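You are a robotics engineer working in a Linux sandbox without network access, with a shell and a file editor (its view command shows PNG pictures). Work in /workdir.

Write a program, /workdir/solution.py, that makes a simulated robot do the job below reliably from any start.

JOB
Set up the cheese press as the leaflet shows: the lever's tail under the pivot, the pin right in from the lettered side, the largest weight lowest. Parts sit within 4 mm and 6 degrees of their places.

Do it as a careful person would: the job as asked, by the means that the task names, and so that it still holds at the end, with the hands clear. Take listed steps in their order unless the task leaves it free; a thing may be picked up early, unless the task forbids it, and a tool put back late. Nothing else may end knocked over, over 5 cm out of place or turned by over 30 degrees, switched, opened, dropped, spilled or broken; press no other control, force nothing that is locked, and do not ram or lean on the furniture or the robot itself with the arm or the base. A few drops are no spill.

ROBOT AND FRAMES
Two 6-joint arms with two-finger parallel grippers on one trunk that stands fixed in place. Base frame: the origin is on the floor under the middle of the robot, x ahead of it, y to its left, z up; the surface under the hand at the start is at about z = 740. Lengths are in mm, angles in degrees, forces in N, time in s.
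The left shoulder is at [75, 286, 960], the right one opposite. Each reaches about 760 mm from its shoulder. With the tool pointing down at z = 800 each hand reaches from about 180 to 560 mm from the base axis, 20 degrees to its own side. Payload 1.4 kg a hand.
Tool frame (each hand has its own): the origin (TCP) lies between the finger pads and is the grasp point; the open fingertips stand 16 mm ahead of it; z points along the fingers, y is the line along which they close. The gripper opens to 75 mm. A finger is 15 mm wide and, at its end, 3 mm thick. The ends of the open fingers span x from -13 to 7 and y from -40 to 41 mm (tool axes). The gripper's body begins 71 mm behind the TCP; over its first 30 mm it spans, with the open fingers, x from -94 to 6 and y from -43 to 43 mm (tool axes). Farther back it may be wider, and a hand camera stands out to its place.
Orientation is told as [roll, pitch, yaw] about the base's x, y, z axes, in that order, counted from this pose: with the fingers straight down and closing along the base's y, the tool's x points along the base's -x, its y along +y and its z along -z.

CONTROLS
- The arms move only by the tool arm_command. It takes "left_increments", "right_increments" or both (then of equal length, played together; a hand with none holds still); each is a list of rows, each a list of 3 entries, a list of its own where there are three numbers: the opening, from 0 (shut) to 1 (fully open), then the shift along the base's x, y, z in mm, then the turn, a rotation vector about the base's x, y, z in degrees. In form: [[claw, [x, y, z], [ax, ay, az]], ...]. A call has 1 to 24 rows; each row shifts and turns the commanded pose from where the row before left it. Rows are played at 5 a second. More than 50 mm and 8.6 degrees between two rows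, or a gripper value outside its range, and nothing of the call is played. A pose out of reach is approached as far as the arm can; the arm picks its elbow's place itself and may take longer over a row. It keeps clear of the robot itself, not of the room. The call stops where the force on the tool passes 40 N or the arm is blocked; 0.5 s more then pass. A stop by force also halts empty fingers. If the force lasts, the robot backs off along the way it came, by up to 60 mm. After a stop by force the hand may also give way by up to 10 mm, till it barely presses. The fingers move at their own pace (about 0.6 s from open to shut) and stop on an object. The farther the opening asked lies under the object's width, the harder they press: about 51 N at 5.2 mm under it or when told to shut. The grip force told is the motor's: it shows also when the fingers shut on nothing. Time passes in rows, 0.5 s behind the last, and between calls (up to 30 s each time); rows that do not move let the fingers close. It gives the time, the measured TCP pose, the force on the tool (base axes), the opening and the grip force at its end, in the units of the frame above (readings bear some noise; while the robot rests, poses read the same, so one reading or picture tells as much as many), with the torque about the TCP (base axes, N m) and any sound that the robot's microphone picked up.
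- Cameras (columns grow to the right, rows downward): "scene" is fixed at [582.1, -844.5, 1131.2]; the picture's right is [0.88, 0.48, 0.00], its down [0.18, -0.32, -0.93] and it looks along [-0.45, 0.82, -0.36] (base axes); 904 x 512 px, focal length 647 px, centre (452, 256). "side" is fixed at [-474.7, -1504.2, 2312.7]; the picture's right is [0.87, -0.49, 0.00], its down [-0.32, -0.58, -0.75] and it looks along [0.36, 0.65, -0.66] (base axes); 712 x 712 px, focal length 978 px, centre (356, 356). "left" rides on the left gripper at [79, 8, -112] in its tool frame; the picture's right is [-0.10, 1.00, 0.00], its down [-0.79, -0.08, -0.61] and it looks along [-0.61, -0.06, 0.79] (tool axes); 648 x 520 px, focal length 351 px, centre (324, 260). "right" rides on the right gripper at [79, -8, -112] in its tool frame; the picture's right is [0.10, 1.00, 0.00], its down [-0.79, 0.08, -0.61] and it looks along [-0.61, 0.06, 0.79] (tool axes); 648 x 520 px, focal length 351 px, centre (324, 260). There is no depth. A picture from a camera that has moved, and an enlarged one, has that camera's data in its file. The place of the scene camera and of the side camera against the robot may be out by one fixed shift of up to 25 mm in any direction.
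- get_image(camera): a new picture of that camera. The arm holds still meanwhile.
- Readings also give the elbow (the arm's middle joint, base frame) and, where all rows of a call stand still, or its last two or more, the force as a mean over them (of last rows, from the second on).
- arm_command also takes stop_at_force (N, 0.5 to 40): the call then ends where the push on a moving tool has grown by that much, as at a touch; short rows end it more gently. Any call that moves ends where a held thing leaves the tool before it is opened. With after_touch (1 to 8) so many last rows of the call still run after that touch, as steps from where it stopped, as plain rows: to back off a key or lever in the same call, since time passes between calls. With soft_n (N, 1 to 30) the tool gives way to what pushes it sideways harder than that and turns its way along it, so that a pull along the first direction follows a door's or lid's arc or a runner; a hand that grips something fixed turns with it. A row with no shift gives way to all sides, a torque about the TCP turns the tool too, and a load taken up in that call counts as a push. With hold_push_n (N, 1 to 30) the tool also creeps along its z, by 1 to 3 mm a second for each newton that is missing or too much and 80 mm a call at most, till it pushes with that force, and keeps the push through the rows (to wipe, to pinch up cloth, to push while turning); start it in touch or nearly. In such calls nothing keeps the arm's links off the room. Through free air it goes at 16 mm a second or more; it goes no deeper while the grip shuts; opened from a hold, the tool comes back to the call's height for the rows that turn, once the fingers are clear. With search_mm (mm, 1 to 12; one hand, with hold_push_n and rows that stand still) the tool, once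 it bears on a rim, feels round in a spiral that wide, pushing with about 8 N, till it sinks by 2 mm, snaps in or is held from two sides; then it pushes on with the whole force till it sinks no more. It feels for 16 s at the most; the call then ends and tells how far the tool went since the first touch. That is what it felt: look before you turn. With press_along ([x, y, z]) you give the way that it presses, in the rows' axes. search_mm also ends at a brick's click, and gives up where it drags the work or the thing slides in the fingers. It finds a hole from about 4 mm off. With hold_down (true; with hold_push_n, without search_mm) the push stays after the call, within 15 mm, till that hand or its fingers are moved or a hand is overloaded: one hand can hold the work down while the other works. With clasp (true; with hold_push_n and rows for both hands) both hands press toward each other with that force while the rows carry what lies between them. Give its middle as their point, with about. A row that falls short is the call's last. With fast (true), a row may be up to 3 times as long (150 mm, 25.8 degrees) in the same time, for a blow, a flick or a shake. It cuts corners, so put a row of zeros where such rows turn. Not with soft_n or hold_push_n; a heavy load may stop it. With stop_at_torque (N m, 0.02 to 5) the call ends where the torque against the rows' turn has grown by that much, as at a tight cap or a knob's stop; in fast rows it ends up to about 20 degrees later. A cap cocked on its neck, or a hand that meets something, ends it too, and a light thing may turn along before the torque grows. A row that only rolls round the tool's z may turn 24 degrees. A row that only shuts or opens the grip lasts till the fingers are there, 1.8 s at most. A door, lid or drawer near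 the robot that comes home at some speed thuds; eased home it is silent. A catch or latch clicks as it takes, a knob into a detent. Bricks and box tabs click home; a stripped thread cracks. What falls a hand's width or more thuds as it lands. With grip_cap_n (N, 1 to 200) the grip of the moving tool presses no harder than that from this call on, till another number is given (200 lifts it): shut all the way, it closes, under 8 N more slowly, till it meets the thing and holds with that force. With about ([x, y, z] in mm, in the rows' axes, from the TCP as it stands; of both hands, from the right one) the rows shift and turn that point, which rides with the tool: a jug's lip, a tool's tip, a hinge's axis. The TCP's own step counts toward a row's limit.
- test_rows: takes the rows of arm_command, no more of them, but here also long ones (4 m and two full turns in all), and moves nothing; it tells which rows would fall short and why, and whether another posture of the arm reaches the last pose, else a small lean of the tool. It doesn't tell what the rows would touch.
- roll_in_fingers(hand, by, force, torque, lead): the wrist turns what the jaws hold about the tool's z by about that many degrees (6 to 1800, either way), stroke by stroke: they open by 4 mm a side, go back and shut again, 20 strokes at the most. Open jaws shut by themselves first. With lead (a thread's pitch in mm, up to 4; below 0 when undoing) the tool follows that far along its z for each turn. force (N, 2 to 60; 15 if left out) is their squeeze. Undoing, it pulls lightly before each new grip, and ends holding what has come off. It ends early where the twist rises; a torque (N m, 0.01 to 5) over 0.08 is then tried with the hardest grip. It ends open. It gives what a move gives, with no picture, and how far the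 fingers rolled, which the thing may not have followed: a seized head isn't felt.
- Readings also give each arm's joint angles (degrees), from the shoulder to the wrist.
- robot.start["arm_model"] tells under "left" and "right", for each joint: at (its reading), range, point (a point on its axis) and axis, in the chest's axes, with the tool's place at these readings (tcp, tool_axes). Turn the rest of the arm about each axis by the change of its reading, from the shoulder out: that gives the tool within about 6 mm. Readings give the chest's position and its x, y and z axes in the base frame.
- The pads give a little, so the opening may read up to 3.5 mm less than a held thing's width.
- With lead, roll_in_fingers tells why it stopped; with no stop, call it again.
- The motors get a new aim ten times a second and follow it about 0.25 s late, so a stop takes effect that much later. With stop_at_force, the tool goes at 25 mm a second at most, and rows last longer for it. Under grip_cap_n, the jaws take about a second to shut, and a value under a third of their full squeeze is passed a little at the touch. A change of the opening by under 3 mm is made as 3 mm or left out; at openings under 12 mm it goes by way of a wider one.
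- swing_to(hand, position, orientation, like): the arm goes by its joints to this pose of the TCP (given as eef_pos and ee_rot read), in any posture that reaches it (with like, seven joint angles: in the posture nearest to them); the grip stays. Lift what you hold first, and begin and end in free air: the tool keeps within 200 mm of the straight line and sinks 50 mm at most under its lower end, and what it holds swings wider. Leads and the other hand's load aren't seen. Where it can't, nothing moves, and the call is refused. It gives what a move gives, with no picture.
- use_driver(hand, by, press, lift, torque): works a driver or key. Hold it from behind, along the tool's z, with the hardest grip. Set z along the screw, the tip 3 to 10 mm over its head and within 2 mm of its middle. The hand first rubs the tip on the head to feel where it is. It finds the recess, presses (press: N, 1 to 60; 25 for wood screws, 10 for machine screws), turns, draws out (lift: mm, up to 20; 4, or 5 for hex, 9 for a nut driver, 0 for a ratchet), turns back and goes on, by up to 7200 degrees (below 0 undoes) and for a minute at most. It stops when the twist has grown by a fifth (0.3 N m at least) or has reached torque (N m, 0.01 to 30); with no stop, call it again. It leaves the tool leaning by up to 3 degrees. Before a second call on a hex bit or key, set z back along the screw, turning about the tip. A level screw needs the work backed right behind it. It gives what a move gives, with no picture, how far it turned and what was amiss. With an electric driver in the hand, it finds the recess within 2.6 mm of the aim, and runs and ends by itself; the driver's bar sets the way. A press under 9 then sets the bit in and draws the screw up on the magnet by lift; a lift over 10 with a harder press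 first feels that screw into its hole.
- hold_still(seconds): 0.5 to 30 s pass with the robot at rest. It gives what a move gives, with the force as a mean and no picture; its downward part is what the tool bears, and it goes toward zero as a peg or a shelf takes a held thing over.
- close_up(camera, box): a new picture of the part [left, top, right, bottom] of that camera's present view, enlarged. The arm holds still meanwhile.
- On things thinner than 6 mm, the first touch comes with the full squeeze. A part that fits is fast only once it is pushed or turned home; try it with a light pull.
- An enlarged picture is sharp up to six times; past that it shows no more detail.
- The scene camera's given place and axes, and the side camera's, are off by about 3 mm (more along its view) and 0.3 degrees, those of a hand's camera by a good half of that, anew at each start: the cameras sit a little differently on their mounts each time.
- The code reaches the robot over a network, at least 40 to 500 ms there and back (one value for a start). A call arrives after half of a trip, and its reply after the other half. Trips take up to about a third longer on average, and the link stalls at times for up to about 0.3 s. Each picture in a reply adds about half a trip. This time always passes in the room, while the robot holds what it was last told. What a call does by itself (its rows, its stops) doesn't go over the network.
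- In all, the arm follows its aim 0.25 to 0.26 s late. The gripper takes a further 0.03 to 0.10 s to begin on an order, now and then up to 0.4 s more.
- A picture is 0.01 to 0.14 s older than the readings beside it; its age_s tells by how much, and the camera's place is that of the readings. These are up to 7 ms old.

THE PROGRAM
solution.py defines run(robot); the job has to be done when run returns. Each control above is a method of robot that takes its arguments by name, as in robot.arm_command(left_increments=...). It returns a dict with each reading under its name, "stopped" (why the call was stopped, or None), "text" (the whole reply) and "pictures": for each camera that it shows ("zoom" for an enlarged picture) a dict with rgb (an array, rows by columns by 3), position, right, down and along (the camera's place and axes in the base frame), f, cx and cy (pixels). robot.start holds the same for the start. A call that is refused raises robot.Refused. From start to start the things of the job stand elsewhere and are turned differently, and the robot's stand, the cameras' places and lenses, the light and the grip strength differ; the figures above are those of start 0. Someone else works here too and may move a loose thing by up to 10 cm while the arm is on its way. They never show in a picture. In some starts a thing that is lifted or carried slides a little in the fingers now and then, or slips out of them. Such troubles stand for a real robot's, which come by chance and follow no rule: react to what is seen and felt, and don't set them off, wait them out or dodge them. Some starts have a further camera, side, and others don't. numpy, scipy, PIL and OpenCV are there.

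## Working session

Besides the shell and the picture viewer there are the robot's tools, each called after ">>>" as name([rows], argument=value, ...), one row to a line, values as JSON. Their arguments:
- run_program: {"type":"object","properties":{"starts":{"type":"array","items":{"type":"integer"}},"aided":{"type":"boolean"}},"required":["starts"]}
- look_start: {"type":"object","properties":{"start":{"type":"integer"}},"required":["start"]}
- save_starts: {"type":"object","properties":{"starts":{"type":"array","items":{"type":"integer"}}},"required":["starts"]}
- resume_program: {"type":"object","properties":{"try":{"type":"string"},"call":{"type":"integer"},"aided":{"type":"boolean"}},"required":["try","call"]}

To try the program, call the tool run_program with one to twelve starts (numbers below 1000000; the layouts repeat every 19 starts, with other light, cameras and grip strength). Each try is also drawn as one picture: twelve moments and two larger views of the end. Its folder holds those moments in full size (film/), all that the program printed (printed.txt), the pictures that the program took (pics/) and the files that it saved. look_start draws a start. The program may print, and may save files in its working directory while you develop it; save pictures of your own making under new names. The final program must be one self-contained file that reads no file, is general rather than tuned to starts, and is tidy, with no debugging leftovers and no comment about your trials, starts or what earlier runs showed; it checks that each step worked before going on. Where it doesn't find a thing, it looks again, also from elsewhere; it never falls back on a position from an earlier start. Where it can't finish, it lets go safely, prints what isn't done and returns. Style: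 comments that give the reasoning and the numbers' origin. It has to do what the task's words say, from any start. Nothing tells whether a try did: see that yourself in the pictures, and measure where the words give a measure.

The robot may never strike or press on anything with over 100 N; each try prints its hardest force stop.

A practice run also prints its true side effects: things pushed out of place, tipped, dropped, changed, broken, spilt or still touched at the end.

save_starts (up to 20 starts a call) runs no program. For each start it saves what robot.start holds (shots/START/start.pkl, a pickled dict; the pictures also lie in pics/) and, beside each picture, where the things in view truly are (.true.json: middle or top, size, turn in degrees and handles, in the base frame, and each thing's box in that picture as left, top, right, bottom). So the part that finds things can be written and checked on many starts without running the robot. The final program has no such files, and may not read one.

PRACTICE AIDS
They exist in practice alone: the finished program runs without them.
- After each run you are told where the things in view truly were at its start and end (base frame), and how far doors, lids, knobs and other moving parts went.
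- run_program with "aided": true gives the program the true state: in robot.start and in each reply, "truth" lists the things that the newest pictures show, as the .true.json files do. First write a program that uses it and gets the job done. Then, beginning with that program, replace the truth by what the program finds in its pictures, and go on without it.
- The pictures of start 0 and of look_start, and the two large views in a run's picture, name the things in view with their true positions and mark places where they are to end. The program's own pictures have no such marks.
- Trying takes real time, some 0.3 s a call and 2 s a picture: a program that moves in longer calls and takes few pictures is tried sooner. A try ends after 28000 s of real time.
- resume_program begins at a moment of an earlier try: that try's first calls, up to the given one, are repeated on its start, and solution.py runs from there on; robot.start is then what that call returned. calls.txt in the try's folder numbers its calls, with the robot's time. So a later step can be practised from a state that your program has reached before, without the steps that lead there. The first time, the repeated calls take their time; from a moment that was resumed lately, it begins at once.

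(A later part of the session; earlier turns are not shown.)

```bash
cd /workdir/dev; for s in 308 317; do grep -A75 "DROPPED plunger" ../runs/028_start$s/log.txt | grep -v "FAIL in\|find plunger False" | awk '{$1="";$2="";print}' | cut -c1-150 | head -42; echo; done
```

```text
  c197 DROPPED plunger at 81 gap 0.0 None
  c197 PRINT plunger: dev drop
  c198 == locate plunger
  c199 look#91 r base:0.74 leafl:0.95 rightB:0.77 holde:0.01!
  c200 zoom#92 s base:0.57 leafl:0.61 rightB:0.87 holde:0.45! pan:0.79 mold:0.86 small:0.85 plate:0.80 follo:0.68
  c202 look#93 r base:0.57 rightB:0.91 pan:0.80 leafl:0.86 mold:0.78 plate:0.69 follo:0.71 large:0.84 mediu:0.82 pin:0.74 holde:0.31! small:0.80 leftB
  c205 look#94 r rightB:0.83 base:0.61 large:0.74 pan:0.77 pin:0.81 mediu:0.76 small:0.75 leafl:0.52 holde:0.30! plate:0.90
  c207 look#95 r rightB:0.95 base:0.58 pan:0.86 mold:0.82 pin:0.80 leafl:0.56 plate:0.68 holde:0.44! follo:0.68 large:0.82 mediu:0.82 leftB:0.81 small
  c209 look#96 r base:0.63 pan:0.87 mold:0.74 plate:0.66 follo:0.71 leafl:0.94 rightB:0.96 leftB:0.84
  c214 look#97 l leftB:0.94 lever:0.82 pan:0.85 base:0.64 leafl:0.87 plate:0.71
  c216 look#98 l leftB:0.85 lever:0.73 leafl:0.53 base:0.80
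  c218 look#99 l base:0.72 leftB:0.95 pan:0.90 plate:0.67 leafl:0.93 mold:0.77 rightB:0.93
  c221 look#100 l base:0.65 leftB:0.92 leafl:0.85 lever:0.72 pan:0.88 mold:0.78 follo:0.76 plate:0.74
  c221 PRINT plunger: the plunger is nowhere to be seen
  c222 == locate plunger
  c223 look#101 l base:0.67 leafl:0.86 leftB:0.93 lever:0.72 pan:0.85 mold:0.83 follo:0.75 plate:0.69
  c224 zoom#102 s base:0.54 leafl:0.60 rightB:0.88 holde:0.45! pan:0.73 mold:0.86 small:0.84 plate:0.78 follo:0.75
  c227 look#103 l leftB:0.95 lever:0.80 base:0.72 pan:0.85 leafl:0.88 plate:0.70 mold:0.78
  c229 look#104 l leftB:0.86 lever:0.71 leafl:0.50 base:0.79
  c231 look#105 l base:0.72 leftB:0.95 pan:0.90 plate:0.70 leafl:0.93 rightB:0.91 mold:0.79
  c235 look#106 r base:0.54 rightB:0.91 pan:0.78 leafl:0.85 mold:0.79 follo:0.71 plate:0.68 large:0.85 pin:0.78 mediu:0.81 holde:0.37! small:0.77 left
  c238 look#107 l base:0.64 leftB:0.93 leafl:0.83 lever:0.73 pan:0.81 mold:0.74 plate:0.74 follo:0.72
  c242 look#108 r rightB:0.84 base:0.55 large:0.74 pan:0.77 pin:0.81 mediu:0.76 small:0.74 plate:0.87 leafl:0.53 holde:0.24!
  c244 look#109 r rightB:0.95 pan:0.85 base:0.61 mold:0.76 pin:0.76 plate:0.69 leafl:0.57 follo:0.70 holde:0.45! large:0.85 mediu:0.86 leftB:0.84
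  c246 look#110 r base:0.62 pan:0.86 mold:0.75 plate:0.65 follo:0.73 leafl:0.95 rightB:0.95 leftB:0.80
  c246 PRINT plunger: the plunger is nowhere to be seen
  c248 == locate plunger
  c249 look#111 r base:0.71 pan:0.85 mold:0.72 plate:0.67 follo:0.76 leftB:0.84 leafl:0.90 lever:0.76 rightB:0.95
  c250 zoom#112 s base:0.54 leafl:0.60 rightB:0.88 holde:0.45! pan:0.75 mold:0.86 small:0.85 plate:0.77 follo:0.72
  c253 look#113 r base:0.56 rightB:0.92 pan:0.81 leafl:0.84 mold:0.78 follo:0.71 plate:0.68 large:0.85 pin:0.79 mediu:0.83 holde:0.34! small:0.81 left
  c256 look#114 r rightB:0.83 base:0.62 pan:0.79 large:0.76 pin:0.80 mediu:0.75 small:0.75 leafl:0.64 plate:0.86 holde:0.35!
  c258 look#115 r rightB:0.95 base:0.58 pan:0.83 mold:0.78 pin:0.80 leafl:0.56 plate:0.69 follo:0.71 holde:0.41! large:0.84 mediu:0.87 leftB:0.84
  c260 look#116 r base:0.64 pan:0.86 mold:0.76 plate:0.67 follo:0.72 leafl:0.95 rightB:0.96 leftB:0.85
  c265 look#117 l leftB:0.95 base:0.78 lever:0.80 pan:0.88 plate:0.68 leafl:0.88 mold:0.72
  c267 look#118 l leftB:0.85 lever:0.73 leafl:0.54 base:0.79
  c269 look#119 l base:0.73 leftB:0.95 pan:0.91 plate:0.66 leafl:0.93 rightB:0.92 mold:0.75
  c272 look#120 l base:0.64 leftB:0.92 leafl:0.84 lever:0.71 pan:0.86 mold:0.75 follo:0.74 plate:0.73
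  c272 PRINT plunger: the plunger is nowhere to be seen
  c273 == locate plunger
  c274 look#121 l base:0.67 leafl:0.85 leftB:0.91 pan:0.86 lever:0.72 mold:0.82 follo:0.73 plate:0.72
  c275 zoom#122 s base:0.53 leafl:0.60 rightB:0.88 holde:0.45! pan:0.75 mold:0.86 small:0.84 plate:0.78 follo:0.77
  c278 look#123 l leftB:0.94 lever:0.81 base:0.65 pan:0.87 plate:0.69 leafl:0.84

  c202 DROPPED plunger at 63 gap 0.0 None
  c202 PRINT plunger: dev drop
  c203 == locate plunger
  c204 look#91 r leafl:0.94
  c205 zoom#92 s rightB:0.70 base:0.70 large:0.84 holde:0.53 mediu:0.79 pan:0.83 leafl:0.96 plate:0.85 small:0.87 pin:0.71
  c207 look#93 r leafl:0.82 rightB:0.91 base:0.70 pin:0.70 large:0.85 pan:0.76 mediu:0.81 plate:0.69 small:0.67 holde:0.62 mold:0.77
  c210 look#94 r rightB:0.84 large:0.72 pin:0.78 base:0.64 mediu:0.73 leafl:0.48! holde:0.56
  c212 look#95 r rightB:0.86 base:0.73 large:0.83 mediu:0.80 leafl:0.42! pin:0.78 holde:0.50 small:0.71 pan:0.76 plate:0.00!
  c214 look#96 r base:0.77 rightB:0.96 leafl:0.96 pan:0.85 leftB:0.81 plate:0.64 mold:0.76
  c219 look#97 l base:0.68 leftB:0.94 leafl:0.83 mold:0.73 plate:0.63 pan:0.86 follo:0.75 rightB:0.89
  c221 look#98 l base:0.76 mold:0.79 pan:0.87 follo:0.80 leafl:0.85 plate:0.72 rightB:0.89
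  c223 look#99 l leftB:0.86 base:0.62 lever:0.71 pan:0.81 leafl:0.64 plate:0.64
  c226 look#100 l base:0.68 leafl:0.76 leftB:0.90 lever:0.68 mold:0.65 pan:0.83 plate:0.69 follo:0.77 rightB:0.84 holde:0.40!
  c226 PRINT plunger: the plunger is nowhere to be seen
  c227 == locate plunger
  c228 look#101 l base:0.70 leafl:0.80 leftB:0.91 mold:0.70 lever:0.68 pan:0.83 plate:0.69 follo:0.78 rightB:0.85 holde:0.42!
  c229 zoom#102 s rightB:0.71 base:0.69 large:0.84 holde:0.52 mediu:0.79 pan:0.82 leafl:0.96 small:0.87 plate:0.83 pin:0.70
  c232 look#103 l base:0.68 leftB:0.95 leafl:0.84 mold:0.76 plate:0.60 pan:0.85 follo:0.78
  c234 look#104 l base:0.78 mold:0.78 pan:0.88 follo:0.77 leafl:0.86 plate:0.77 rightB:0.89
  c236 look#105 l leftB:0.87 base:0.64 lever:0.72 pan:0.82 leafl:0.66 plate:0.68
  c240 look#106 r rightB:0.91 leafl:0.83 base:0.70 pin:0.73 pan:0.76 large:0.82 mediu:0.83 plate:0.67 small:0.73 mold:0.81 holde:0.64
  c243 look#107 l base:0.70 leafl:0.77 leftB:0.90 mold:0.67 lever:0.69 pan:0.83 plate:0.67 follo:0.78 rightB:0.85
  c247 look#108 r rightB:0.84 large:0.76 pin:0.78 base:0.66 mediu:0.75 leafl:0.51 holde:0.57
  c249 look#109 r rightB:0.87 large:0.81 mediu:0.77 base:0.72 leafl:0.45! pin:0.77 holde:0.49! small:0.73 pan:0.74
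  c251 look#110 r base:0.75 rightB:0.95 leafl:0.96 pan:0.85 leftB:0.82 plate:0.64 mold:0.77
  c251 find plunger True (array([562.4, 202.4, 750.9]), 'tilt 75') [ 583. -203. 754.]
  c251 == take plunger
  c251 PRINT plunger: no hand can reach the plunger and bring it on
  c253 look#111 r base:0.78 rightB:0.96 leafl:0.96 pan:0.86 leftB:0.85 plate:0.65 mold:0.76
  c253 wide plunger 6.0 False
  c254 zoom#112 s base:0.47! pan:0.83 mold:0.79 follo:0.76 plate:0.75 leafl:0.89 plung:0.18! leftB:0.62 lever:0.79
  c254 glanced true [309.3 109.1 14. ] est-true [-403.2 -34.1 -3.1]
  c254 wide plunger 6.0 False
  c254 PRINT plunger: the plunger is not where it was left
  c255 == locate plunger
  c256 look#113 r base:0.79 rightB:0.96 leafl:0.96 pan:0.86 leftB:0.85 plate:0.66 mold:0.75
  c257 zoom#114 s base:0.56 pan:0.85 mold:0.79 leafl:0.91 plate:0.75 follo:0.70 lever:0.71 leftB:0.58
  c259 look#115 r rightB:0.87 large:0.83 base:0.71 mediu:0.78 pin:0.77 leafl:0.38! holde:0.50 small:0.70 pan:0.74 plate:0.00!
  c261 look#116 r rightB:0.85 large:0.76 pin:0.81 base:0.69 mediu:0.77 leafl:0.52 holde:0.56
  c263 look#117 r base:0.78 rightB:0.95 leafl:0.95 pan:0.84 plate:0.68 leftB:0.79 mold:0.73
  c263 find plunger True (array([426.5, 134.4, 802. ]), 'tilt 119') [ 583. -203. 754.]
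  c263 == take plunger
```

```bash
cd /workdir; ls; ls src; wc -l src/*.py
```

```text
build.py
dev
m.png
pics
runs
shots
show_truth.py
solution.py
src
src_bak10
src_bak11
src_bak12
src_bak13
src_bak5
src_bak6
src_bak7
src_bak8
src_bak9
start0
a_geometry.py
b_models.py
c_chain.py
d_view.py
e_belief.py
f_world.py
g_press.py
h_planner.py
i_arm.py
j_job.py
   266 src/a_geometry.py
   174 src/b_models.py
    75 src/c_chain.py
   202 src/d_view.py
   205 src/e_belief.py
   163 src/f_world.py
   239 src/g_press.py
   215 src/h_planner.py
    89 src/i_arm.py
   545 src/j_job.py
  2173 total
```

```bash
cd /workdir; cat src/f_world.py
```

```text
# ------------------------------------------------------------------------------- finding and tracking

class World(Belief):
    """Finds the things in pictures and follows them."""
    GOOD = 0.5      # true fits mostly have a quality over 0.6, chance fits under 0.4
    SURE = 0.35     # the worth of one very good fit of a whole thing, or of two fair ones

    def solids(self, view, skip):
        """All that may stand in the way, in camera axes."""
        camera = inv(self.pose(view.camera))
        solids = [(SHAPES[name], camera @ self.pose(name), 0.5) for name in self.things() if name != skip]
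        for hand in HANDS:
            joints, opening = self.posture[hand]
            solids.append((Balls(self.chains[hand].balls(joints)), camera, 5))
            if hand != skip:
                solids.append((hand_shape(opening), camera @ self.pose(hand), 1 if hand in view.camera else 4))
        return solids + [(TRUNK, camera @ self.chest, 5)]

    def fit(self, view, name):
        pose, rows = self.relative(name, view.camera)
        cov = rows @ self.cov @ rows.T + spread(0.5, 0.4)
        return Fit(view, name, pose, cov, self.solids(view, name))

    def study(self, view, lost=()):
        """Correct the belief from a picture; gives the fits of all things that should show in it.

        The plainest things go first: they correct the camera and so narrow the search for the rest.
        """
        self.assume(view.posture)
        camera = inv(self.pose(view.camera))
        lengths = {name: Outline(view, SHAPES[name], camera @ self.pose(name), self.solids(view, name), 60).length
                   for name in self.things() if name not in lost}
        names = [name for name in sorted(lengths, key=lengths.get, reverse=True) if lengths[name] > Fit.LEAST]
        fits = {}
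        for name in names + names:
            if name not in fits or not fits[name].taken and any(fit.taken for fit in fits.values()):
                fits[name] = fit = self.fit(view, name)
                fit.taken = fit.quality > self.GOOD and self.observe(fit)
        return fits

    def floor(self, points):
        """Height of what lies under these points: table, parts board or the press's board."""
        heights = np.full(points.shape[:-1], TABLE)
        for name, (x0, x1, y, z) in FLOORS.items():
            if name in self.mean:
                local = apply(inv(self.pose(name)), points)
                heights[(local[..., 0] > x0) & (local[..., 0] < x1) & (abs(local[..., 1]) < y)] = TABLE + z
        return heights

    def uncovered(self, view, name, height):
        """1 where the picture shows the level at this height, 0 where something known is in the way."""
        camera = self.pose(view.camera)
        pixels = np.stack(np.meshgrid(*(np.arange(2, size, 5) for size in view.size)), -1)
        rays = np.dstack([(pixels - view.centre) / view.focal, np.ones(pixels.shape[:2])])
        depths = (camera[2, 3] - height) / np.maximum(-rays @ camera[2, :3], 0.05)
        covered = hidden((rays * depths[..., None]).reshape(-1, 3), np.zeros(3), self.solids(view, name))
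        return cv2.resize(np.float32(~covered).reshape(depths.shape), tuple(view.size))

    def candidates(self, view, name, search):
        """Sweep the thing over a part of the table; gives the few poses that the picture supports best."""
        shape, camera, rests = SHAPES[name], inv(self.pose(view.camera)), search.rests
        step = np.clip(shape.radius / 11, 2.5, 14)
        grid = np.meshgrid(*(spaced(a, b, step) for a, b in zip(*search.area)), TABLE + search.level)
        places = np.stack(grid, -1).reshape(-1, 3)
        height = TABLE + search.level + apply(rests[0], shape.paint)[:, 2].mean()
        if name not in (*FLOORS, 'leaflet'):
            places[:, 2], height = np.maximum(places[:, 2], self.floor(places)), height + 12
        mask = self.uncovered(view, name, height)
        tint, found = np.dstack([view.colour(name) * mask, mask]), []
        around = np.vstack([circle(r * shape.radius, 0, 0.7 * shape.radius) for r in (0.2, 0.7)]) + Z * 10
        places = places[sum(view.read(tint, view.project(apply(camera, places + side))[:, None])[:, 0, 0] for side in around) > 0]
        if not len(places):
            return [], step
        origins, cells = apply(camera, places), places[:, :2] // max(120, 1.5 * shape.radius) @ [1, 100]
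        for rest in rests:
            turned = frame(turn=camera[:3, :3]) @ rest
            skin = origins[:, None] + apply(turned, thinned(shape.paint, 24))
            coloured, seen = view.read(tint, view.project(skin)).mean(1).T
            likely = (seen > 0.25) & (coloured > 0.5 * seen)
            for cell in np.unique(cells[likely]):
                chosen = np.flatnonzero((cells == cell) & likely)
                middle = origins[chosen[norm(origins[chosen] - origins[chosen].mean(0)).argmin()]]
                outline = Outline(view, shape, frame(middle) @ turned, count=120)
                if outline.length > Fit.LEAST:
                    pixels = view.project(origins[chosen, None] + outline.points - middle)
                    scores = outline.edge_score(pixels, 0.7 * step * view.focal / norm(middle), mask)
                    scores = scores * np.sqrt(outline.share) + 0.3 * coloured[chosen] / seen[chosen]
                    found += [(scores[i], frame(places[chosen[i]]) @ rest) for i in np.argsort(-scores)[:3]]
        poses = []
        for _, pose in sorted(found, key=lambda entry: -entry[0])[:150]:
            corners = thinned(shape.paint, 8)
            if all(norm(apply(pose, corners) - apply(other, corners)).mean() > 3 * step for other in poses):
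                poses.append(pose)
        if name == 'lever':     # whose bar looks the same either way round
            poses[4:4] = [hinge(apply(pose, 49 * X + 12 * Z), Z, 180) @ pose for pose in poses[:4]]
        return poses[:8 if name == 'lever' else 5], step

    def find(self, name, views, searches, least=0.0, sweeps=None):
        """Search the pictures (or so many of them) for a thing, and enter it where all agree best, if well enough."""
        best, winner, posture = None, None, self.posture
        for search, view in ((search, view) for search in searches for view in views[:sweeps]):
            # Other ways of lying are tried only while there is doubt, other pictures until there is none.
            if best and least > self.SURE * (2 if search is winner else 1):
                break
            self.assume(view.posture)
            poses, step = self.candidates(view, name, search)
            for pose in poses:
                twin, (height, tilt) = self.copy(), search.doubt
                twin.set(name, pose, spread([100, 100, height], [tilt, tilt, 8]))
                # Where it lies in the picture is known to a step, however far off the camera may be.
                twin.constrain(name, view.camera, twin.relative(name, view.camera)[0], [step, step, 3 * step], 90)
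                merit = twin.support(view, name, 0.3, first=True)
                if merit > 0:
                    merit += sum(twin.support(other, name, 0.15) for other in views if other is not view)
                # A search with more freedom always fits a little better, so it has to do clearly better.
                if merit > least * (1.4 if best and search is not winner else 1):
                    best, least, winner = twin, merit, search
        if best:
            vars(self).update(vars(best))
        self.assume(posture)
        return best is not None

    def support(self, view, name, least, first=False):
        """Take in what a picture shows of one thing, if at least this share of it; gives how much that is worth.

        A bad fit counts against the thing, but only by half, since something unknown may be in the way.
        """
        self.assume(view.posture)
        fit = self.fit(view, name)
        worth = (fit.quality - self.GOOD) * fit.share
        if worth <= 0:
            return worth / 2 if fit.quality else 0
        return worth if fit.share > least and (not first or fit.telling()) and self.observe(fit) else 0


# Poses in which a thing may rest, the standard deviations of its height and tilt from them, the corners of
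# the area to sweep, and the height over the table of what it rests on, if that is no board.
Search = namedtuple('Search', 'rests doubt area level')
EVERYWHERE = ((120, -640), (760, 640))
# The axes about which a tall part falls over, and by how much: all the way, or until something props it up.
FALLS = {'mold': ([X], [90]), 'plunger': ([X, Y], [90, 72, 108]), 'lever': ([X, -X], [84, 60, 36])}


def rests(name, tips=(0 * X,), step=None):
    """The thing tipped by each of these turns and set on a floor, at yaws that move its rim by a search step."""
    shape, upright = SHAPES[name], not np.any(tips)
    period = 360 if not upright else 1 if name in ROUND else 180 if name == 'plunger' or 'board' in name else 360
    yaws = np.arange(0, period, step or np.clip(600 / shape.radius, 3, 10))
    poses = [spin(yaw) @ frame(turn=tip) for tip in tips for yaw in yaws]
    return [raised(pose, -apply(pose, shape.skin)[:, 2].min()) for pose in poses]


def searches(name, doubt=(2, 2), area=EVERYWHERE, level=0):
    """The ways in which a thing may lie, the likeliest first: on its foot, fallen over, or propped up."""
    found = [Search(rests(name), doubt, area, level)]
    if name in FALLS:
        axes, angles = FALLS[name]
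        found += [Search(rests(name, np.multiply(axes, angle)), np.hypot(doubt, (4, 6)), area, level) for angle in angles]
    if name in ROUND:
        found.append(Search(rests(name, [12 * X, 24 * X, 36 * X], 30), np.hypot(doubt, (6, 7)), area, level))
    return found
```

```bash
cd /workdir; cat src/j_job.py
```

```text
# ----------------------------------------------------------------------------------------- the job

class Job:
    # Tool poses (x, y, z, lean, yaw) from which the left hand sees its half of the table; the right hand
    # takes their mirror images.  They pass over the press's post and short of the leaflet.
    LOOKOUTS = [(330, 300, 1020, 15, 0), (400, 440, 1005, 0, -75), (440, 290, 1000, 0, -90), (400, 150, 1000, 0, -100)]
    PARKING = (260, 430, 1000, 0, 0)
    TROUBLES = 12   # so many things may go wrong with one part before the job is given up
    JAMS = 7        # so often a part is led to the same hole in one go
    FRICTION = 4.5  # by so much the aim can turn back before the joints follow
    # How a held part may slip from one picture to the next: most easily by pivoting between the pads.
    SLIP = spread([0.3, 0.2, 0.3], [0.25, 0.6, 0.25])
    # How far a touch may move a part in the press against the one below: a third of its play.
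    PLAY = {**dict.fromkeys(ORDER, spread([0.4, 0.4, 0.05], [0.1, 0.1, 0.4])),
            'plunger': spread([0.3, 0.3, 0.5], [0.7, 0.7, 1.0]), 'lever': spread([0.3, 0.3, 0.15], [0.5, 0.7, 1.0])}

    def __init__(self, robot):
        self.robot, self.world = robot, World(robot.start)
        self.planner = Planner(self.world)
        self.arms = {hand: Arm(robot, self.world, hand) for hand in HANDS}
        self.casts = {camera: cast_of(robot.start, camera) for camera in (*HANDS, 'scene')}
        self.parked, self.lost, self.done = set(), set(), []
        self.hand = 'left'      # the hand at work
        self.part = None        # the part that it is busy with
        self.held = None        # its grip, if it holds the part
        self.close = False      # whether it is down among the things
        self.lead = ORIGIN      # how far its aim has run ahead of the part since that last moved freely
        self.view = None        # the last picture
        self.mends = 8          # how often parts may still be put right that were in their places once

    @property
    def arm(self):
        return self.arms[self.hand]

    # Getting about

    @staticmethod
    def lookout(hand, x, y, z, lean, yaw):
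        return frame([x, HANDS[hand] * y, z], rot(HANDS[hand] * yaw * Z) @ rot(-lean * Y) @ DOWN)

    def park(self, hand):
        if hand not in self.parked:
            way = self.planner.way(hand, self.lookout(hand, *self.PARKING), 75)
            self.arms[hand].opening = 75
            self.arms[hand].travel(way)
            self.parked.add(hand)

    def go_to(self, hand, tool, opening, short=0):
        """Travel to a tool pose, or stop so far short of it, with the other arm out of the way."""
        load = self.held and self.part
        for other in HANDS.keys() - {hand}:
            self.park(other)
        self.hand = hand
        self.parked.discard(hand)
        way = self.planner.way(hand, tool, opening, load)
        while short and len(way) > 1 and norm(self.world.flange(hand, way[-1])[:3, 3] - tool[:3, 3]) < short:
            back = way[-2] - way[-1]
            way = way[:-1] if norm(back) < 2 else np.vstack([way[:-1], way[-1] + unit(back)])
        self.arm.opening = 0 if load else opening
        self.arm.travel(way)

    # Looking

    def picture(self, camera):
        picture = self.robot.get_image(camera=camera)['pictures'][camera]
        self.view = View(camera, picture, self.world.posture, self.casts[camera])
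        return self.view

    def survey(self):
        """Look over the table with both hands, and find everything on it."""
        world, views = self.world, {hand: [] for hand in HANDS}
        for hand in reversed(HANDS):
            for lookout in self.LOOKOUTS:
                self.go_to(hand, self.lookout(hand, *lookout), 75)
                views[hand].append(self.picture(hand))
                world.support(self.view, hand, 0)   # the fingers tell how the camera sits
        self.park('left')
        left, right = views['left'] + views['right'], views['right'] + views['left']
        scene, now = self.picture('scene'), world.posture
        # Large plain things come first and put the arms right.  The leaflet covers its own drawings of the small
        # parts, and the boards tell where those lie.
        stages = [((8, 3), [('mold', right), ('follower', right), ('pan', left), ('plate', left), ('lever', left)]),
                  ((0.5, 0.1), [('base', right[3::-1] + left[:4]), ('right board', right[:4]), ('left board', left[:4]),
                                ('leaflet', right + [scene])]),
                  ((2, 2), [(name, right + [scene]) for name in (*WEIGHTS, 'pin', 'plunger', 'holder')])]
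        halves, area = {'right board': ((120, -640), (760, 0)), 'left board': ((120, 0), (760, 640))}, EVERYWHERE
        for doubt, wanted in stages:
            for name, pictures in wanted:
                if not world.find(name, pictures, searches(name, doubt, halves.get(name, area))):
                    self.lost.add(name)
            for view in right + [scene]:
                world.study(view)
            if 'right board' in world.mean:
                board = apply(world.pose('right board'), SHAPES['right board'].skin)[:, :2]
                area = board.min(0) - 30, board.max(0) + 30
        world.assume(now)
        self.planner.fixtures += [(shape, world.pose(name)) for name, shape in RESTS.items() if name in world.mean]

    def look(self, name=None):
        """Take a picture with the hand at work; gives the fits.  The named part may have shifted a little."""
        if name:
            self.world.loosen(name, spread(0.3, 0.3))
        return self.world.study(self.picture(self.hand), self.lost)

    def zoom(self, camera, point, reach):
        """Take an enlarged picture that reaches so far to either side of a point; gives the fits."""
        whole = self.robot.start['pictures'][camera]
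        point = apply(inv(self.world.pose(camera + ' camera')), point)
        size, scale = np.array(whole['rgb'].shape[1::-1]), whole['f'] / max(point[2], 1)
        half = size * np.clip(reach * scale / size[0], 1 / 12, 1 / 2)
        centre = np.clip(point[:2] * scale + [whole['cx'], whole['cy']], half, size - half)
        reply = self.robot.close_up(camera=camera, box=np.r_[centre - half, centre + half].round().astype(int).tolist())
        self.view = View(camera, reply['pictures']['zoom'], self.world.posture, self.casts[camera])
        return self.world.study(self.view, self.lost)

    def glance(self, name):
        """Look at a thing and its surroundings with the scene camera, which sees them from another side."""
        return self.zoom('scene', apply(self.world.pose(name), SHAPES[name].middle), SHAPES[name].radius + 110)

    def seen(self, fits, name, doubt=spread(6, 8), about=None):
        """Whether the last picture shows the thing, if need be somewhat off its place."""
        if name in fits and fits[name].taken:
            return True
        twin = self.world.copy()
        twin.loosen(name, doubt, about)
        if twin.support(self.view, name, 0.1) <= 0:
            return False
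        vars(self.world).update(vars(twin))
        return True

    def sees(self, name):
        """Whether a part is about where it was, by the hand's camera or else by the scene camera."""
        middle, reach = apply(self.world.pose(name), SHAPES[name].middle), SHAPES[name].radius + 30
        return (self.seen(self.look(name), name) or self.seen(self.zoom(self.hand, middle, reach), name, spread(1, 1))
                or self.seen(self.glance(name), name, spread(1, 1)))

    def searches_near(self, name):
        """Someone may move a thing by 100 mm.  One that was dropped may also lie on the press, up to its top."""
        place = self.world.pose(name)[:2, 3]
        if name == 'base':
            return searches(name, (0.5, 0.1), (place - 130, place + 130))
        found, axis = searches(name, (3, 4), (place - 150, place + 150)), self.world.pose('base')[:2, 3]
        if norm(place - axis) < 130:
            top = max([0] + [self.world.pose(part)[2, 3] + SHAPES[part].skin[:, 2].max() - TABLE for part in self.done])
            for level in np.arange(top, 30, -25):
                found += searches(name, (12, 6), (axis - 60, axis + 60), level)
        return found

    def outlooks(self, name):
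        """Pictures that may show a lost thing: from where the hand is, by the scene camera, then from the lookouts."""
        world, known = self.world, name in self.world.mean
        place = world.pose(name)[:3, 3] if known else np.array([400, 0, TABLE])

        def aside(entry):
            camera = self.lookout(entry[0], *entry[1]) @ world.mean[entry[0] + ' camera']
            return -unit(apply(inv(camera), place))[2] + 0.3 * (entry[0] != self.hand)

        self.look()
        yield self.view
        self.zoom('scene', place, SHAPES[name].radius + 130 if known else 1000)
        yield self.view
        hands = [self.hand] if self.held else HANDS
        for hand, lookout in sorted(((hand, pose) for hand in hands for pose in self.LOOKOUTS), key=aside):
            with suppress(Failure):
                self.go_to(hand, self.lookout(hand, *lookout), 75)
                self.look()
                yield self.view

    def locate(self, name):
        """Find a thing anew: first near its last place, with ever less proof being asked for, then anywhere."""
        world, views = self.world, []
        near = self.searches_near(name) if name in world.mean else []
        for view in self.outlooks(name):
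            views.insert(0, view)
            if len(views) < 6 and world.find(name, views, near, 1.5 * world.SURE / (2 + len(views)), 1):
                break
        else:
            if not world.find(name, views, searches(name, (0.5, 0.1) if name == 'base' else (3, 4))):
                raise Failure(f'the {name} is nowhere to be seen')
        self.lost.discard(name)

    def lose(self, name, why):
        self.lost.add(name)
        raise Failure(f'the {name} {why}')

    # Leading a held part

    def tool_for(self, name, pose):
        """Where the tool has to be for the part that it holds to have this pose."""
        return pose @ inv(self.world.relative(name, self.hand)[0])

    def miss(self, name, stop):
        """The shift of the stop's point and the turn that would bring the part there, in the stop's axes."""
        return difference(inv(stop.pose) @ self.world.pose(name) @ frame(stop.point), frame(stop.point))

    def excess(self, name, stop):
        """By how much the part is farther from a stop than it may be; to be past it is no fault."""
        miss = self.miss(name, stop)
        shift = miss[:3] - max(0, miss[:3] @ stop.out) * stop.out
        return max(*(abs(shift) - stop.slack), norm(miss[3:]) - 2.5)

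    def station(self, name):
        """The number of the stop on its way home at which a part is; 0 if it is not in the press."""
        route = route_home(self.world, name, turn_now(self.world, name))
        gaps = [norm(self.miss(name, stop)) for stop in route]
        return np.argmin(gaps) if min(gaps) < 15 else 0

    def shake(self, name):
        """Allow for what a touch may have done to the parts in the press other than this one."""
        world = self.world
        for part in self.done:
            if part != name:
                world.loosen(part, self.PLAY[part])
        if 'lever' in self.done and name != 'lever':
            # However the plunger moves, the lever's tail stays in the slot and under the pivot.
            tail = np.array([[0, 1, 0, 0, 0, np.radians(PIVOT[0])], [0, 0, 1, 0, -np.radians(PIVOT[0]), 0]])
            world.update('lever', 'base', frame((PIN_HEIGHT - 12) * Z), tail, np.array([0, 0.6]), np.eye(2) * 0.7 ** 2)
        if 'lever' in self.done and 'pin' not in self.lost:
            # A pin in both cheeks lies along their holes.  That tells its distance from a camera, and so its depth.
            pin = world.relative('pin', 'plunger')[0]
            if norm(pin[:3, 3] - HOLE) < 33:
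                lean = np.degrees(np.cross(pin[:3, 0], Y * np.sign(pin[1, 0])))
                along = frame(HOLE + pin[1, 3] * Y, rot(lean) @ pin[:3, :3])
                world.constrain('pin', 'plunger', along, [0.6, 90, 0.6], [1.3, 90, 1.3])

    def watch(self, name, touch=False, point=ORIGIN):
        """Look at the held part, and at a point of it more closely if it is one of the small parts; gives the fits."""
        world = self.world
        world.loosen(name, self.SLIP * (4 if touch else 1), PAD)
        if touch:
            self.shake(name)
        whole = fits = self.look()
        if name == 'pin':   # of which the whole picture shows too little
            fits = self.zoom(self.hand, apply(world.pose(name), point), 60)
        if not self.seen(fits, name, 10 ** 2 * self.SLIP, PAD):
            self.seen(fits, name, 25 ** 2 * self.SLIP, PAD)
        if self.close and name in ('plunger', 'lever', *WEIGHTS):
            self.zoom(self.hand, apply(world.pose(name), point), 60)
        return whole

    def step(self, name, stop, least=0, most=np.inf):
        """Move the held part towards a stop, advancing by no less and no more than so much.

        The joints stick and slip, so small corrections overshoot: they are made only in part.
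        """
        change = self.miss(name, stop)
        ahead = -change[:3] @ stop.out
        across = change[:3] + ahead * stop.out
        change[:3] = across - unit(across) * min(0.3 * norm(across), 0.5) - np.clip(ahead, least, most) * stop.out
        change[3:] -= unit(change[3:]) * min(norm(change[3:]), 0.4)
        now = inv(stop.pose) @ self.world.pose(name) @ frame(stop.point)
        aim = stop.pose @ nudged(now, change)
        self.arm.glide(self.tool_for(name, aim @ frame(-stop.point)))
        self.watch(name, stop.tight or least < 0, stop.point)
        self.lead = self.lead + aim[:3, 3] - apply(self.world.pose(name), stop.point)

    def relax(self):
        """Take back the aim's lead, with which the arm presses like a spring, as far as friction does not hold it."""
        spring = self.lead - drawn(ORIGIN, self.lead, self.FRICTION)
        if norm(spring) > 1.5:
            self.lead = self.lead - spring
            self.arm.send([np.r_[-spring / 3, ORIGIN]] * 3)

    def freed(self):
        """The part has moved freely.  If that was upwards, the aim has to cross the friction again on the way down."""
        self.lead = np.clip(self.lead[2], 0, self.FRICTION) * Z

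    def reach(self, name, aim):
        """Bring the held part to the stop that aim() gives; False if something holds it up.

        Each mm of lead presses with 2.5 N from above, and with a fraction of that from the side.  The force
        readings bear up to 7 N of friction, so they are only a last guard.  In a hole, only the depth has to be met.
        """
        for tries in range(5):
            self.step(name, aim(), most=3 if tries and aim().tight else np.inf)
            if norm(self.arm.force * [0.6, 0.6, 1]) > 14:
                return False
            if self.excess(name, aim()) < 0 or aim().tight and norm(self.lead * [0.3, 0.3, 1]) > 5.5:
                break
        stop = aim()
        return self.excess(name, stop._replace(slack=np.maximum(stop.slack, LOOSE * stop.tight * (stop.out == 0)))) < 1.5

    def retreat(self, name, route, index, first):
        """Lead the held part back from before one stop to an earlier one.  If it sticks, it can be left there."""
        self.relax()
        for back in range(index - 1, first - 1, -1):
            for tries in range(4):
                if self.miss(name, route()[back])[:3] @ route()[back].out < 2.5:
                    break
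                self.step(name, route()[back], least=-np.inf)
            else:
                if route()[back].tight:
                    self.let_go(name, SUPPORTS[name])
                    raise Failure(f'the {name} sticks')
        self.freed()

    def cramped(self, name, stops):
        """Whether the part has slid so far in the fingers that the hand would strike something at these stops."""
        grip = self.held._replace(pose=self.world.relative(self.hand, name)[0])
        if norm(difference(self.held.pose, grip.pose)) < 5:
            return False
        poses = thinned(np.array([stop.pose for stop in stops]), 4)
        return np.isinf(self.planner.handling(self.hand, name, poses[None], [grip], opening_to_leave)).any()

    def feed(self, name, route, index=1):
        """Lead the held part through the stops of route(), which follows what the pictures show.

        Where it is held up, it goes back and tries again, ever farther to one side or another.  Just short
        of its seat it is better let go: then it lines itself up, and can be pushed on with a new grip.
        """
        tight, jams, aside = [stop.tight for stop in route()], 0, ORIGIN

        def aim():
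            stop, *onward = route()[index:]
            if onward and self.cramped(name, [stop, *onward]):
                raise Failure(f'the {name} has slid in the fingers')
            return stop._replace(pose=stop.pose @ frame(aside * (stop.out == 0)))

        while index < len(tight):
            if self.reach(name, aim) or index == len(tight) - 1:
                if tight[index]:
                    aside = ORIGIN
                else:
                    self.freed()
                if tight[index + 1:index + 3] == [False, True]:
                    self.glance(name)
                index += 1
                continue
            jams += 1
            if jams == self.JAMS:
                raise Failure(f'the {name} does not go in')
            aside = 0.35 * (jams - 1) * np.cos(2.4 * jams + np.array([0, np.pi / 2, 0]))
            gate = max(i for i in range(1, index + 1) if not tight[i])
            first = gate if gate == 1 or tight[gate - 1] else gate - 1
            self.retreat(name, route, index, first)
            index = first

    # The steps with one part

    def take(self, name, whim):
        """Go to a part, steering by sight, and grip it."""
        world, self.part = self.world, name
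        plan = self.planner.choose(name, whim=whim)
        grip, opening = plan.grip, opening_to_take(plan.grip.width)
        world.relabel(name, plan.likeness)
        self.go_to(plan.hand, backed(world.pose(name) @ grip.pose, HOVER), opening)
        for distance, down in ((22, False), (0, False), (0, True), (0, True)):
            if not self.sees(name) and not down:     # between the fingers it may well be hidden
                self.lose(name, 'is not where it was')
            tool = backed(world.pose(name) @ grip.pose, distance)
            if norm(world.pose(self.hand)[:3, 3] - tool[:3, 3]) < 1.5:
                break
            self.close = True
            self.arm.glide(tool)
        width = self.arm.grip(0)
        if abs(width - grip.width + 1) > 5:
            self.arm.grip(opening)
            raise Failure(f'the fingers missed the {name}')
        self.held, self.arm.gripped, self.lead = grip, width, ORIGIN
        world.attach(name, self.hand)
        world.loosen(name, spread([1, 1.5, 1], [2.5, 2, 2.5]), PAD)

    def bring(self, name, home):
        """Carry the held part to its place, or to where it is to be put down, and let go."""
        world = self.world
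        self.held = grip = self.held._replace(pose=world.relative(self.hand, name)[0])
        plan = self.planner.choose(name, (self.hand, grip), home)

        def route():
            return route_home(world, name, plan.pose) if plan.home else route_down(plan.pose)

        if plan.home:
            # Before going down to the press, see that nobody has moved it.
            self.go_to(self.hand, self.tool_for(name, route()[0].pose), grip.width, 110)
            if not self.seen(self.watch(name), 'base', spread(3, 1)) and not self.seen(self.glance('base'), 'base', spread(3, 1)):
                self.lose('base', 'has moved')
        self.go_to(self.hand, self.tool_for(name, route()[0].pose), grip.width)
        self.close, self.lead = True, ORIGIN
        self.watch(name, point=route()[0].point)
        if plan.home and name == 'pin' and self.mends and fault(world, 'lever') > 1.6:
            # Only now is the lever seen from its side.  The pin would miss its hole, and has to wait.
            self.back_off(name)
            return self.bring(name, home=False)
        self.feed(name, route)
        self.let_go(name, SUPPORTS[name] if plan.home else None)

    def push_on(self, name):
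        """Lead home a held part that is in the press already, after easing it back if it is free to go."""
        self.watch(name, touch=True)
        index, route = self.station(name), partial(route_home, self.world, name, turn_now(self.world, name))
        if trapped(self.world, name):
            last = len(route()) - 1
            if name == 'lever':
                self.retreat(name, route, last, last - 1)
                self.reach(name, lambda: route()[last - 1])
                self.freed()
            self.feed(name, route, last)
        elif index:
            self.retreat(name, route, index, index - 1)
            self.feed(name, route, max(index - 1, 1))
        else:
            return
        self.let_go(name, SUPPORTS[name])

    def let_go(self, name, support):
        self.relax()
        width, self.held = self.held.width, None
        self.world.attach(name, support)
        fallen = name in FALLS and tilt_of(self.world.pose(name)) > 45      # then it has no flat foot, and settles
        self.world.loosen(name, spread(4, 6) if fallen else spread(0.8, 1.5))
        self.arm.grip(opening_to_leave(width))
        if support:
            self.shake(name)

    def back_off(self, name):
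        """Bring the hand into free air, with the part if it holds it, and see where the part is."""
        world = self.world
        if self.held and not self.arm.holds():
            self.held, self.arm.gripped = None, 0.0
            world.attach(name, None)
            self.lost.add(name)
        if not self.close:
            return
        if self.held and trapped(world, name):
            self.let_go(name, SUPPORTS[name])
        if self.held and self.station(name):
            self.retreat(name, partial(route_home, world, name, turn_now(world, name)), self.station(name) + 1, 1)
        self.close = False
        tools = np.array([backed(world.pose(self.hand), rise) for rise in (HOVER, 30, 15, 0)])
        self.arm.glide(tools[np.isfinite(self.planner.strain(self.hand, tools)[0]).argmax()])
        if self.held:
            self.watch(name)
        elif name not in self.lost:
            near = self.seen(self.look(name), name)
            if not self.seen(self.glance(name), name, spread(0, 0) if near else spread(6, 8)) and not near:
                self.lose(name, 'is not where it was left')
            if name == 'pin' and trapped(world, 'lever'):
                self.gauge_pin()

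    def gauge_pin(self):
        """How deep the pin sits shows only from across it, which is not how the hand that brought it sees it."""
        vantage = self.planner.vantage(self.hand)
        if vantage:
            self.go_to(*vantage, 38)
            self.world.loosen('pin', spread(2.5 * Y, 0))
            self.look()
            self.zoom(self.hand, self.world.pose('pin')[:3, 3], 50)

    def install(self, name, limit=1.0):
        """Take a part to its place.  Whatever goes wrong, go on from what is then seen and felt.

        The limit of its fault is well within the job's, and widens a little each time that it is pushed on.
        """
        world, self.part, troubles, pushes, fits = self.world, name, 0, 0, 0
        for _ in range(3 * self.TROUBLES):
            try:
                self.back_off(self.part)
                for thing in ('base', name):
                    if thing in self.lost:
                        self.locate(thing)
                if self.held:
                    fits += 1
                    self.bring(self.part, home=fits < 3)
                elif fault(world, name) < limit + 0.1 * pushes:
                    return self.accept(name)
                else:
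                    if not self.station(name):
                        self.mend(ORDER[:ORDER.index(name)])
                    fits = 0
                    self.take(name, whim=max(0, pushes + troubles / 2 - 1.5))
                    if self.station(name) or trapped(world, name):
                        pushes += 1
                        self.push_on(name)
            except Failure as trouble:
                troubles, self.close, self.lead = troubles + 1, True, ORIGIN
                print(f'{name}: {trouble}')
            if max(troubles, pushes) > self.TROUBLES:
                break
        raise Failure(f'the {name} would not go to its place')

    def mend(self, parts):
        """Put right what later steps have pushed out of line; if that fails, it is not tried again.

        A pinned plunger is moved by way of the lever, which comes last because pushing the pin may swing it.
        Under the weights, the lever is only moved if it comes near the job's limit itself.
        """
        for part in ('pin', 'lever') if trapped(self.world, 'lever') else ('plunger', 'lever'):
            limit = 1.9 if part == 'lever' and 'large weight' in self.done else 1.3
            if part in parts and self.mends and (part in self.lost or fault(self.world, part) > limit):
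                mends, self.mends = self.mends, 0
                self.install(part, limit - 0.15)
                self.mends = mends - 1

    def accept(self, name):
        """A part in the stack stands level on the one below and within its gap, which sharpens the belief."""
        world = self.world
        world.attach(name, SUPPORTS[name])
        if name in STACK:
            below, height, _, gap = STACK[name]
            rise = height - (STACK[below][1] if below in STACK else 0)
            seat = frame(rise * Z, yaw_of(world.mean[name]) * Z)
            world.constrain(name, below, seat, [0.6 * gap, 0.6 * gap, 0.3], [0.3, 0.3, 90])
        if name not in self.done:
            self.done.append(name)

    def work(self):
        for name in ORDER:
            if name not in self.done:
                self.install(name)
        self.mend(ORDER)

    def withdraw(self):
        """Put down a part that is still held, if need be on what lies under it, and bring the hands clear."""
        for attempt in range(4):
            try:
                if self.held and attempt > 1:
                    self.arm.lower()
                    self.let_go(self.part, None)
                self.back_off(self.part)
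                if self.held:
                    self.bring(self.part, home=False)
                    self.back_off(self.part)
                for hand in HANDS:
                    self.park(hand)
                return
            except Failure as trouble:
                print(f'Clearing the hands: {trouble}')

    def undone(self):
        """The parts that a last look does not find in their places."""
        if self.done:
            self.glance('mold' if 'mold' in self.done else 'base')
        return [name for name in ORDER if name not in self.done or name in self.lost or fault(self.world, name) > 2]


def run(robot):
    job = Job(robot)
    try:
        job.survey()
        job.work()
    except Failure as trouble:
        print(f'Giving up: {trouble}')
    job.withdraw()
    undone = job.undone()
    print(f'Not done: {", ".join(undone)}' if undone else 'The cheese press is set up.')
```

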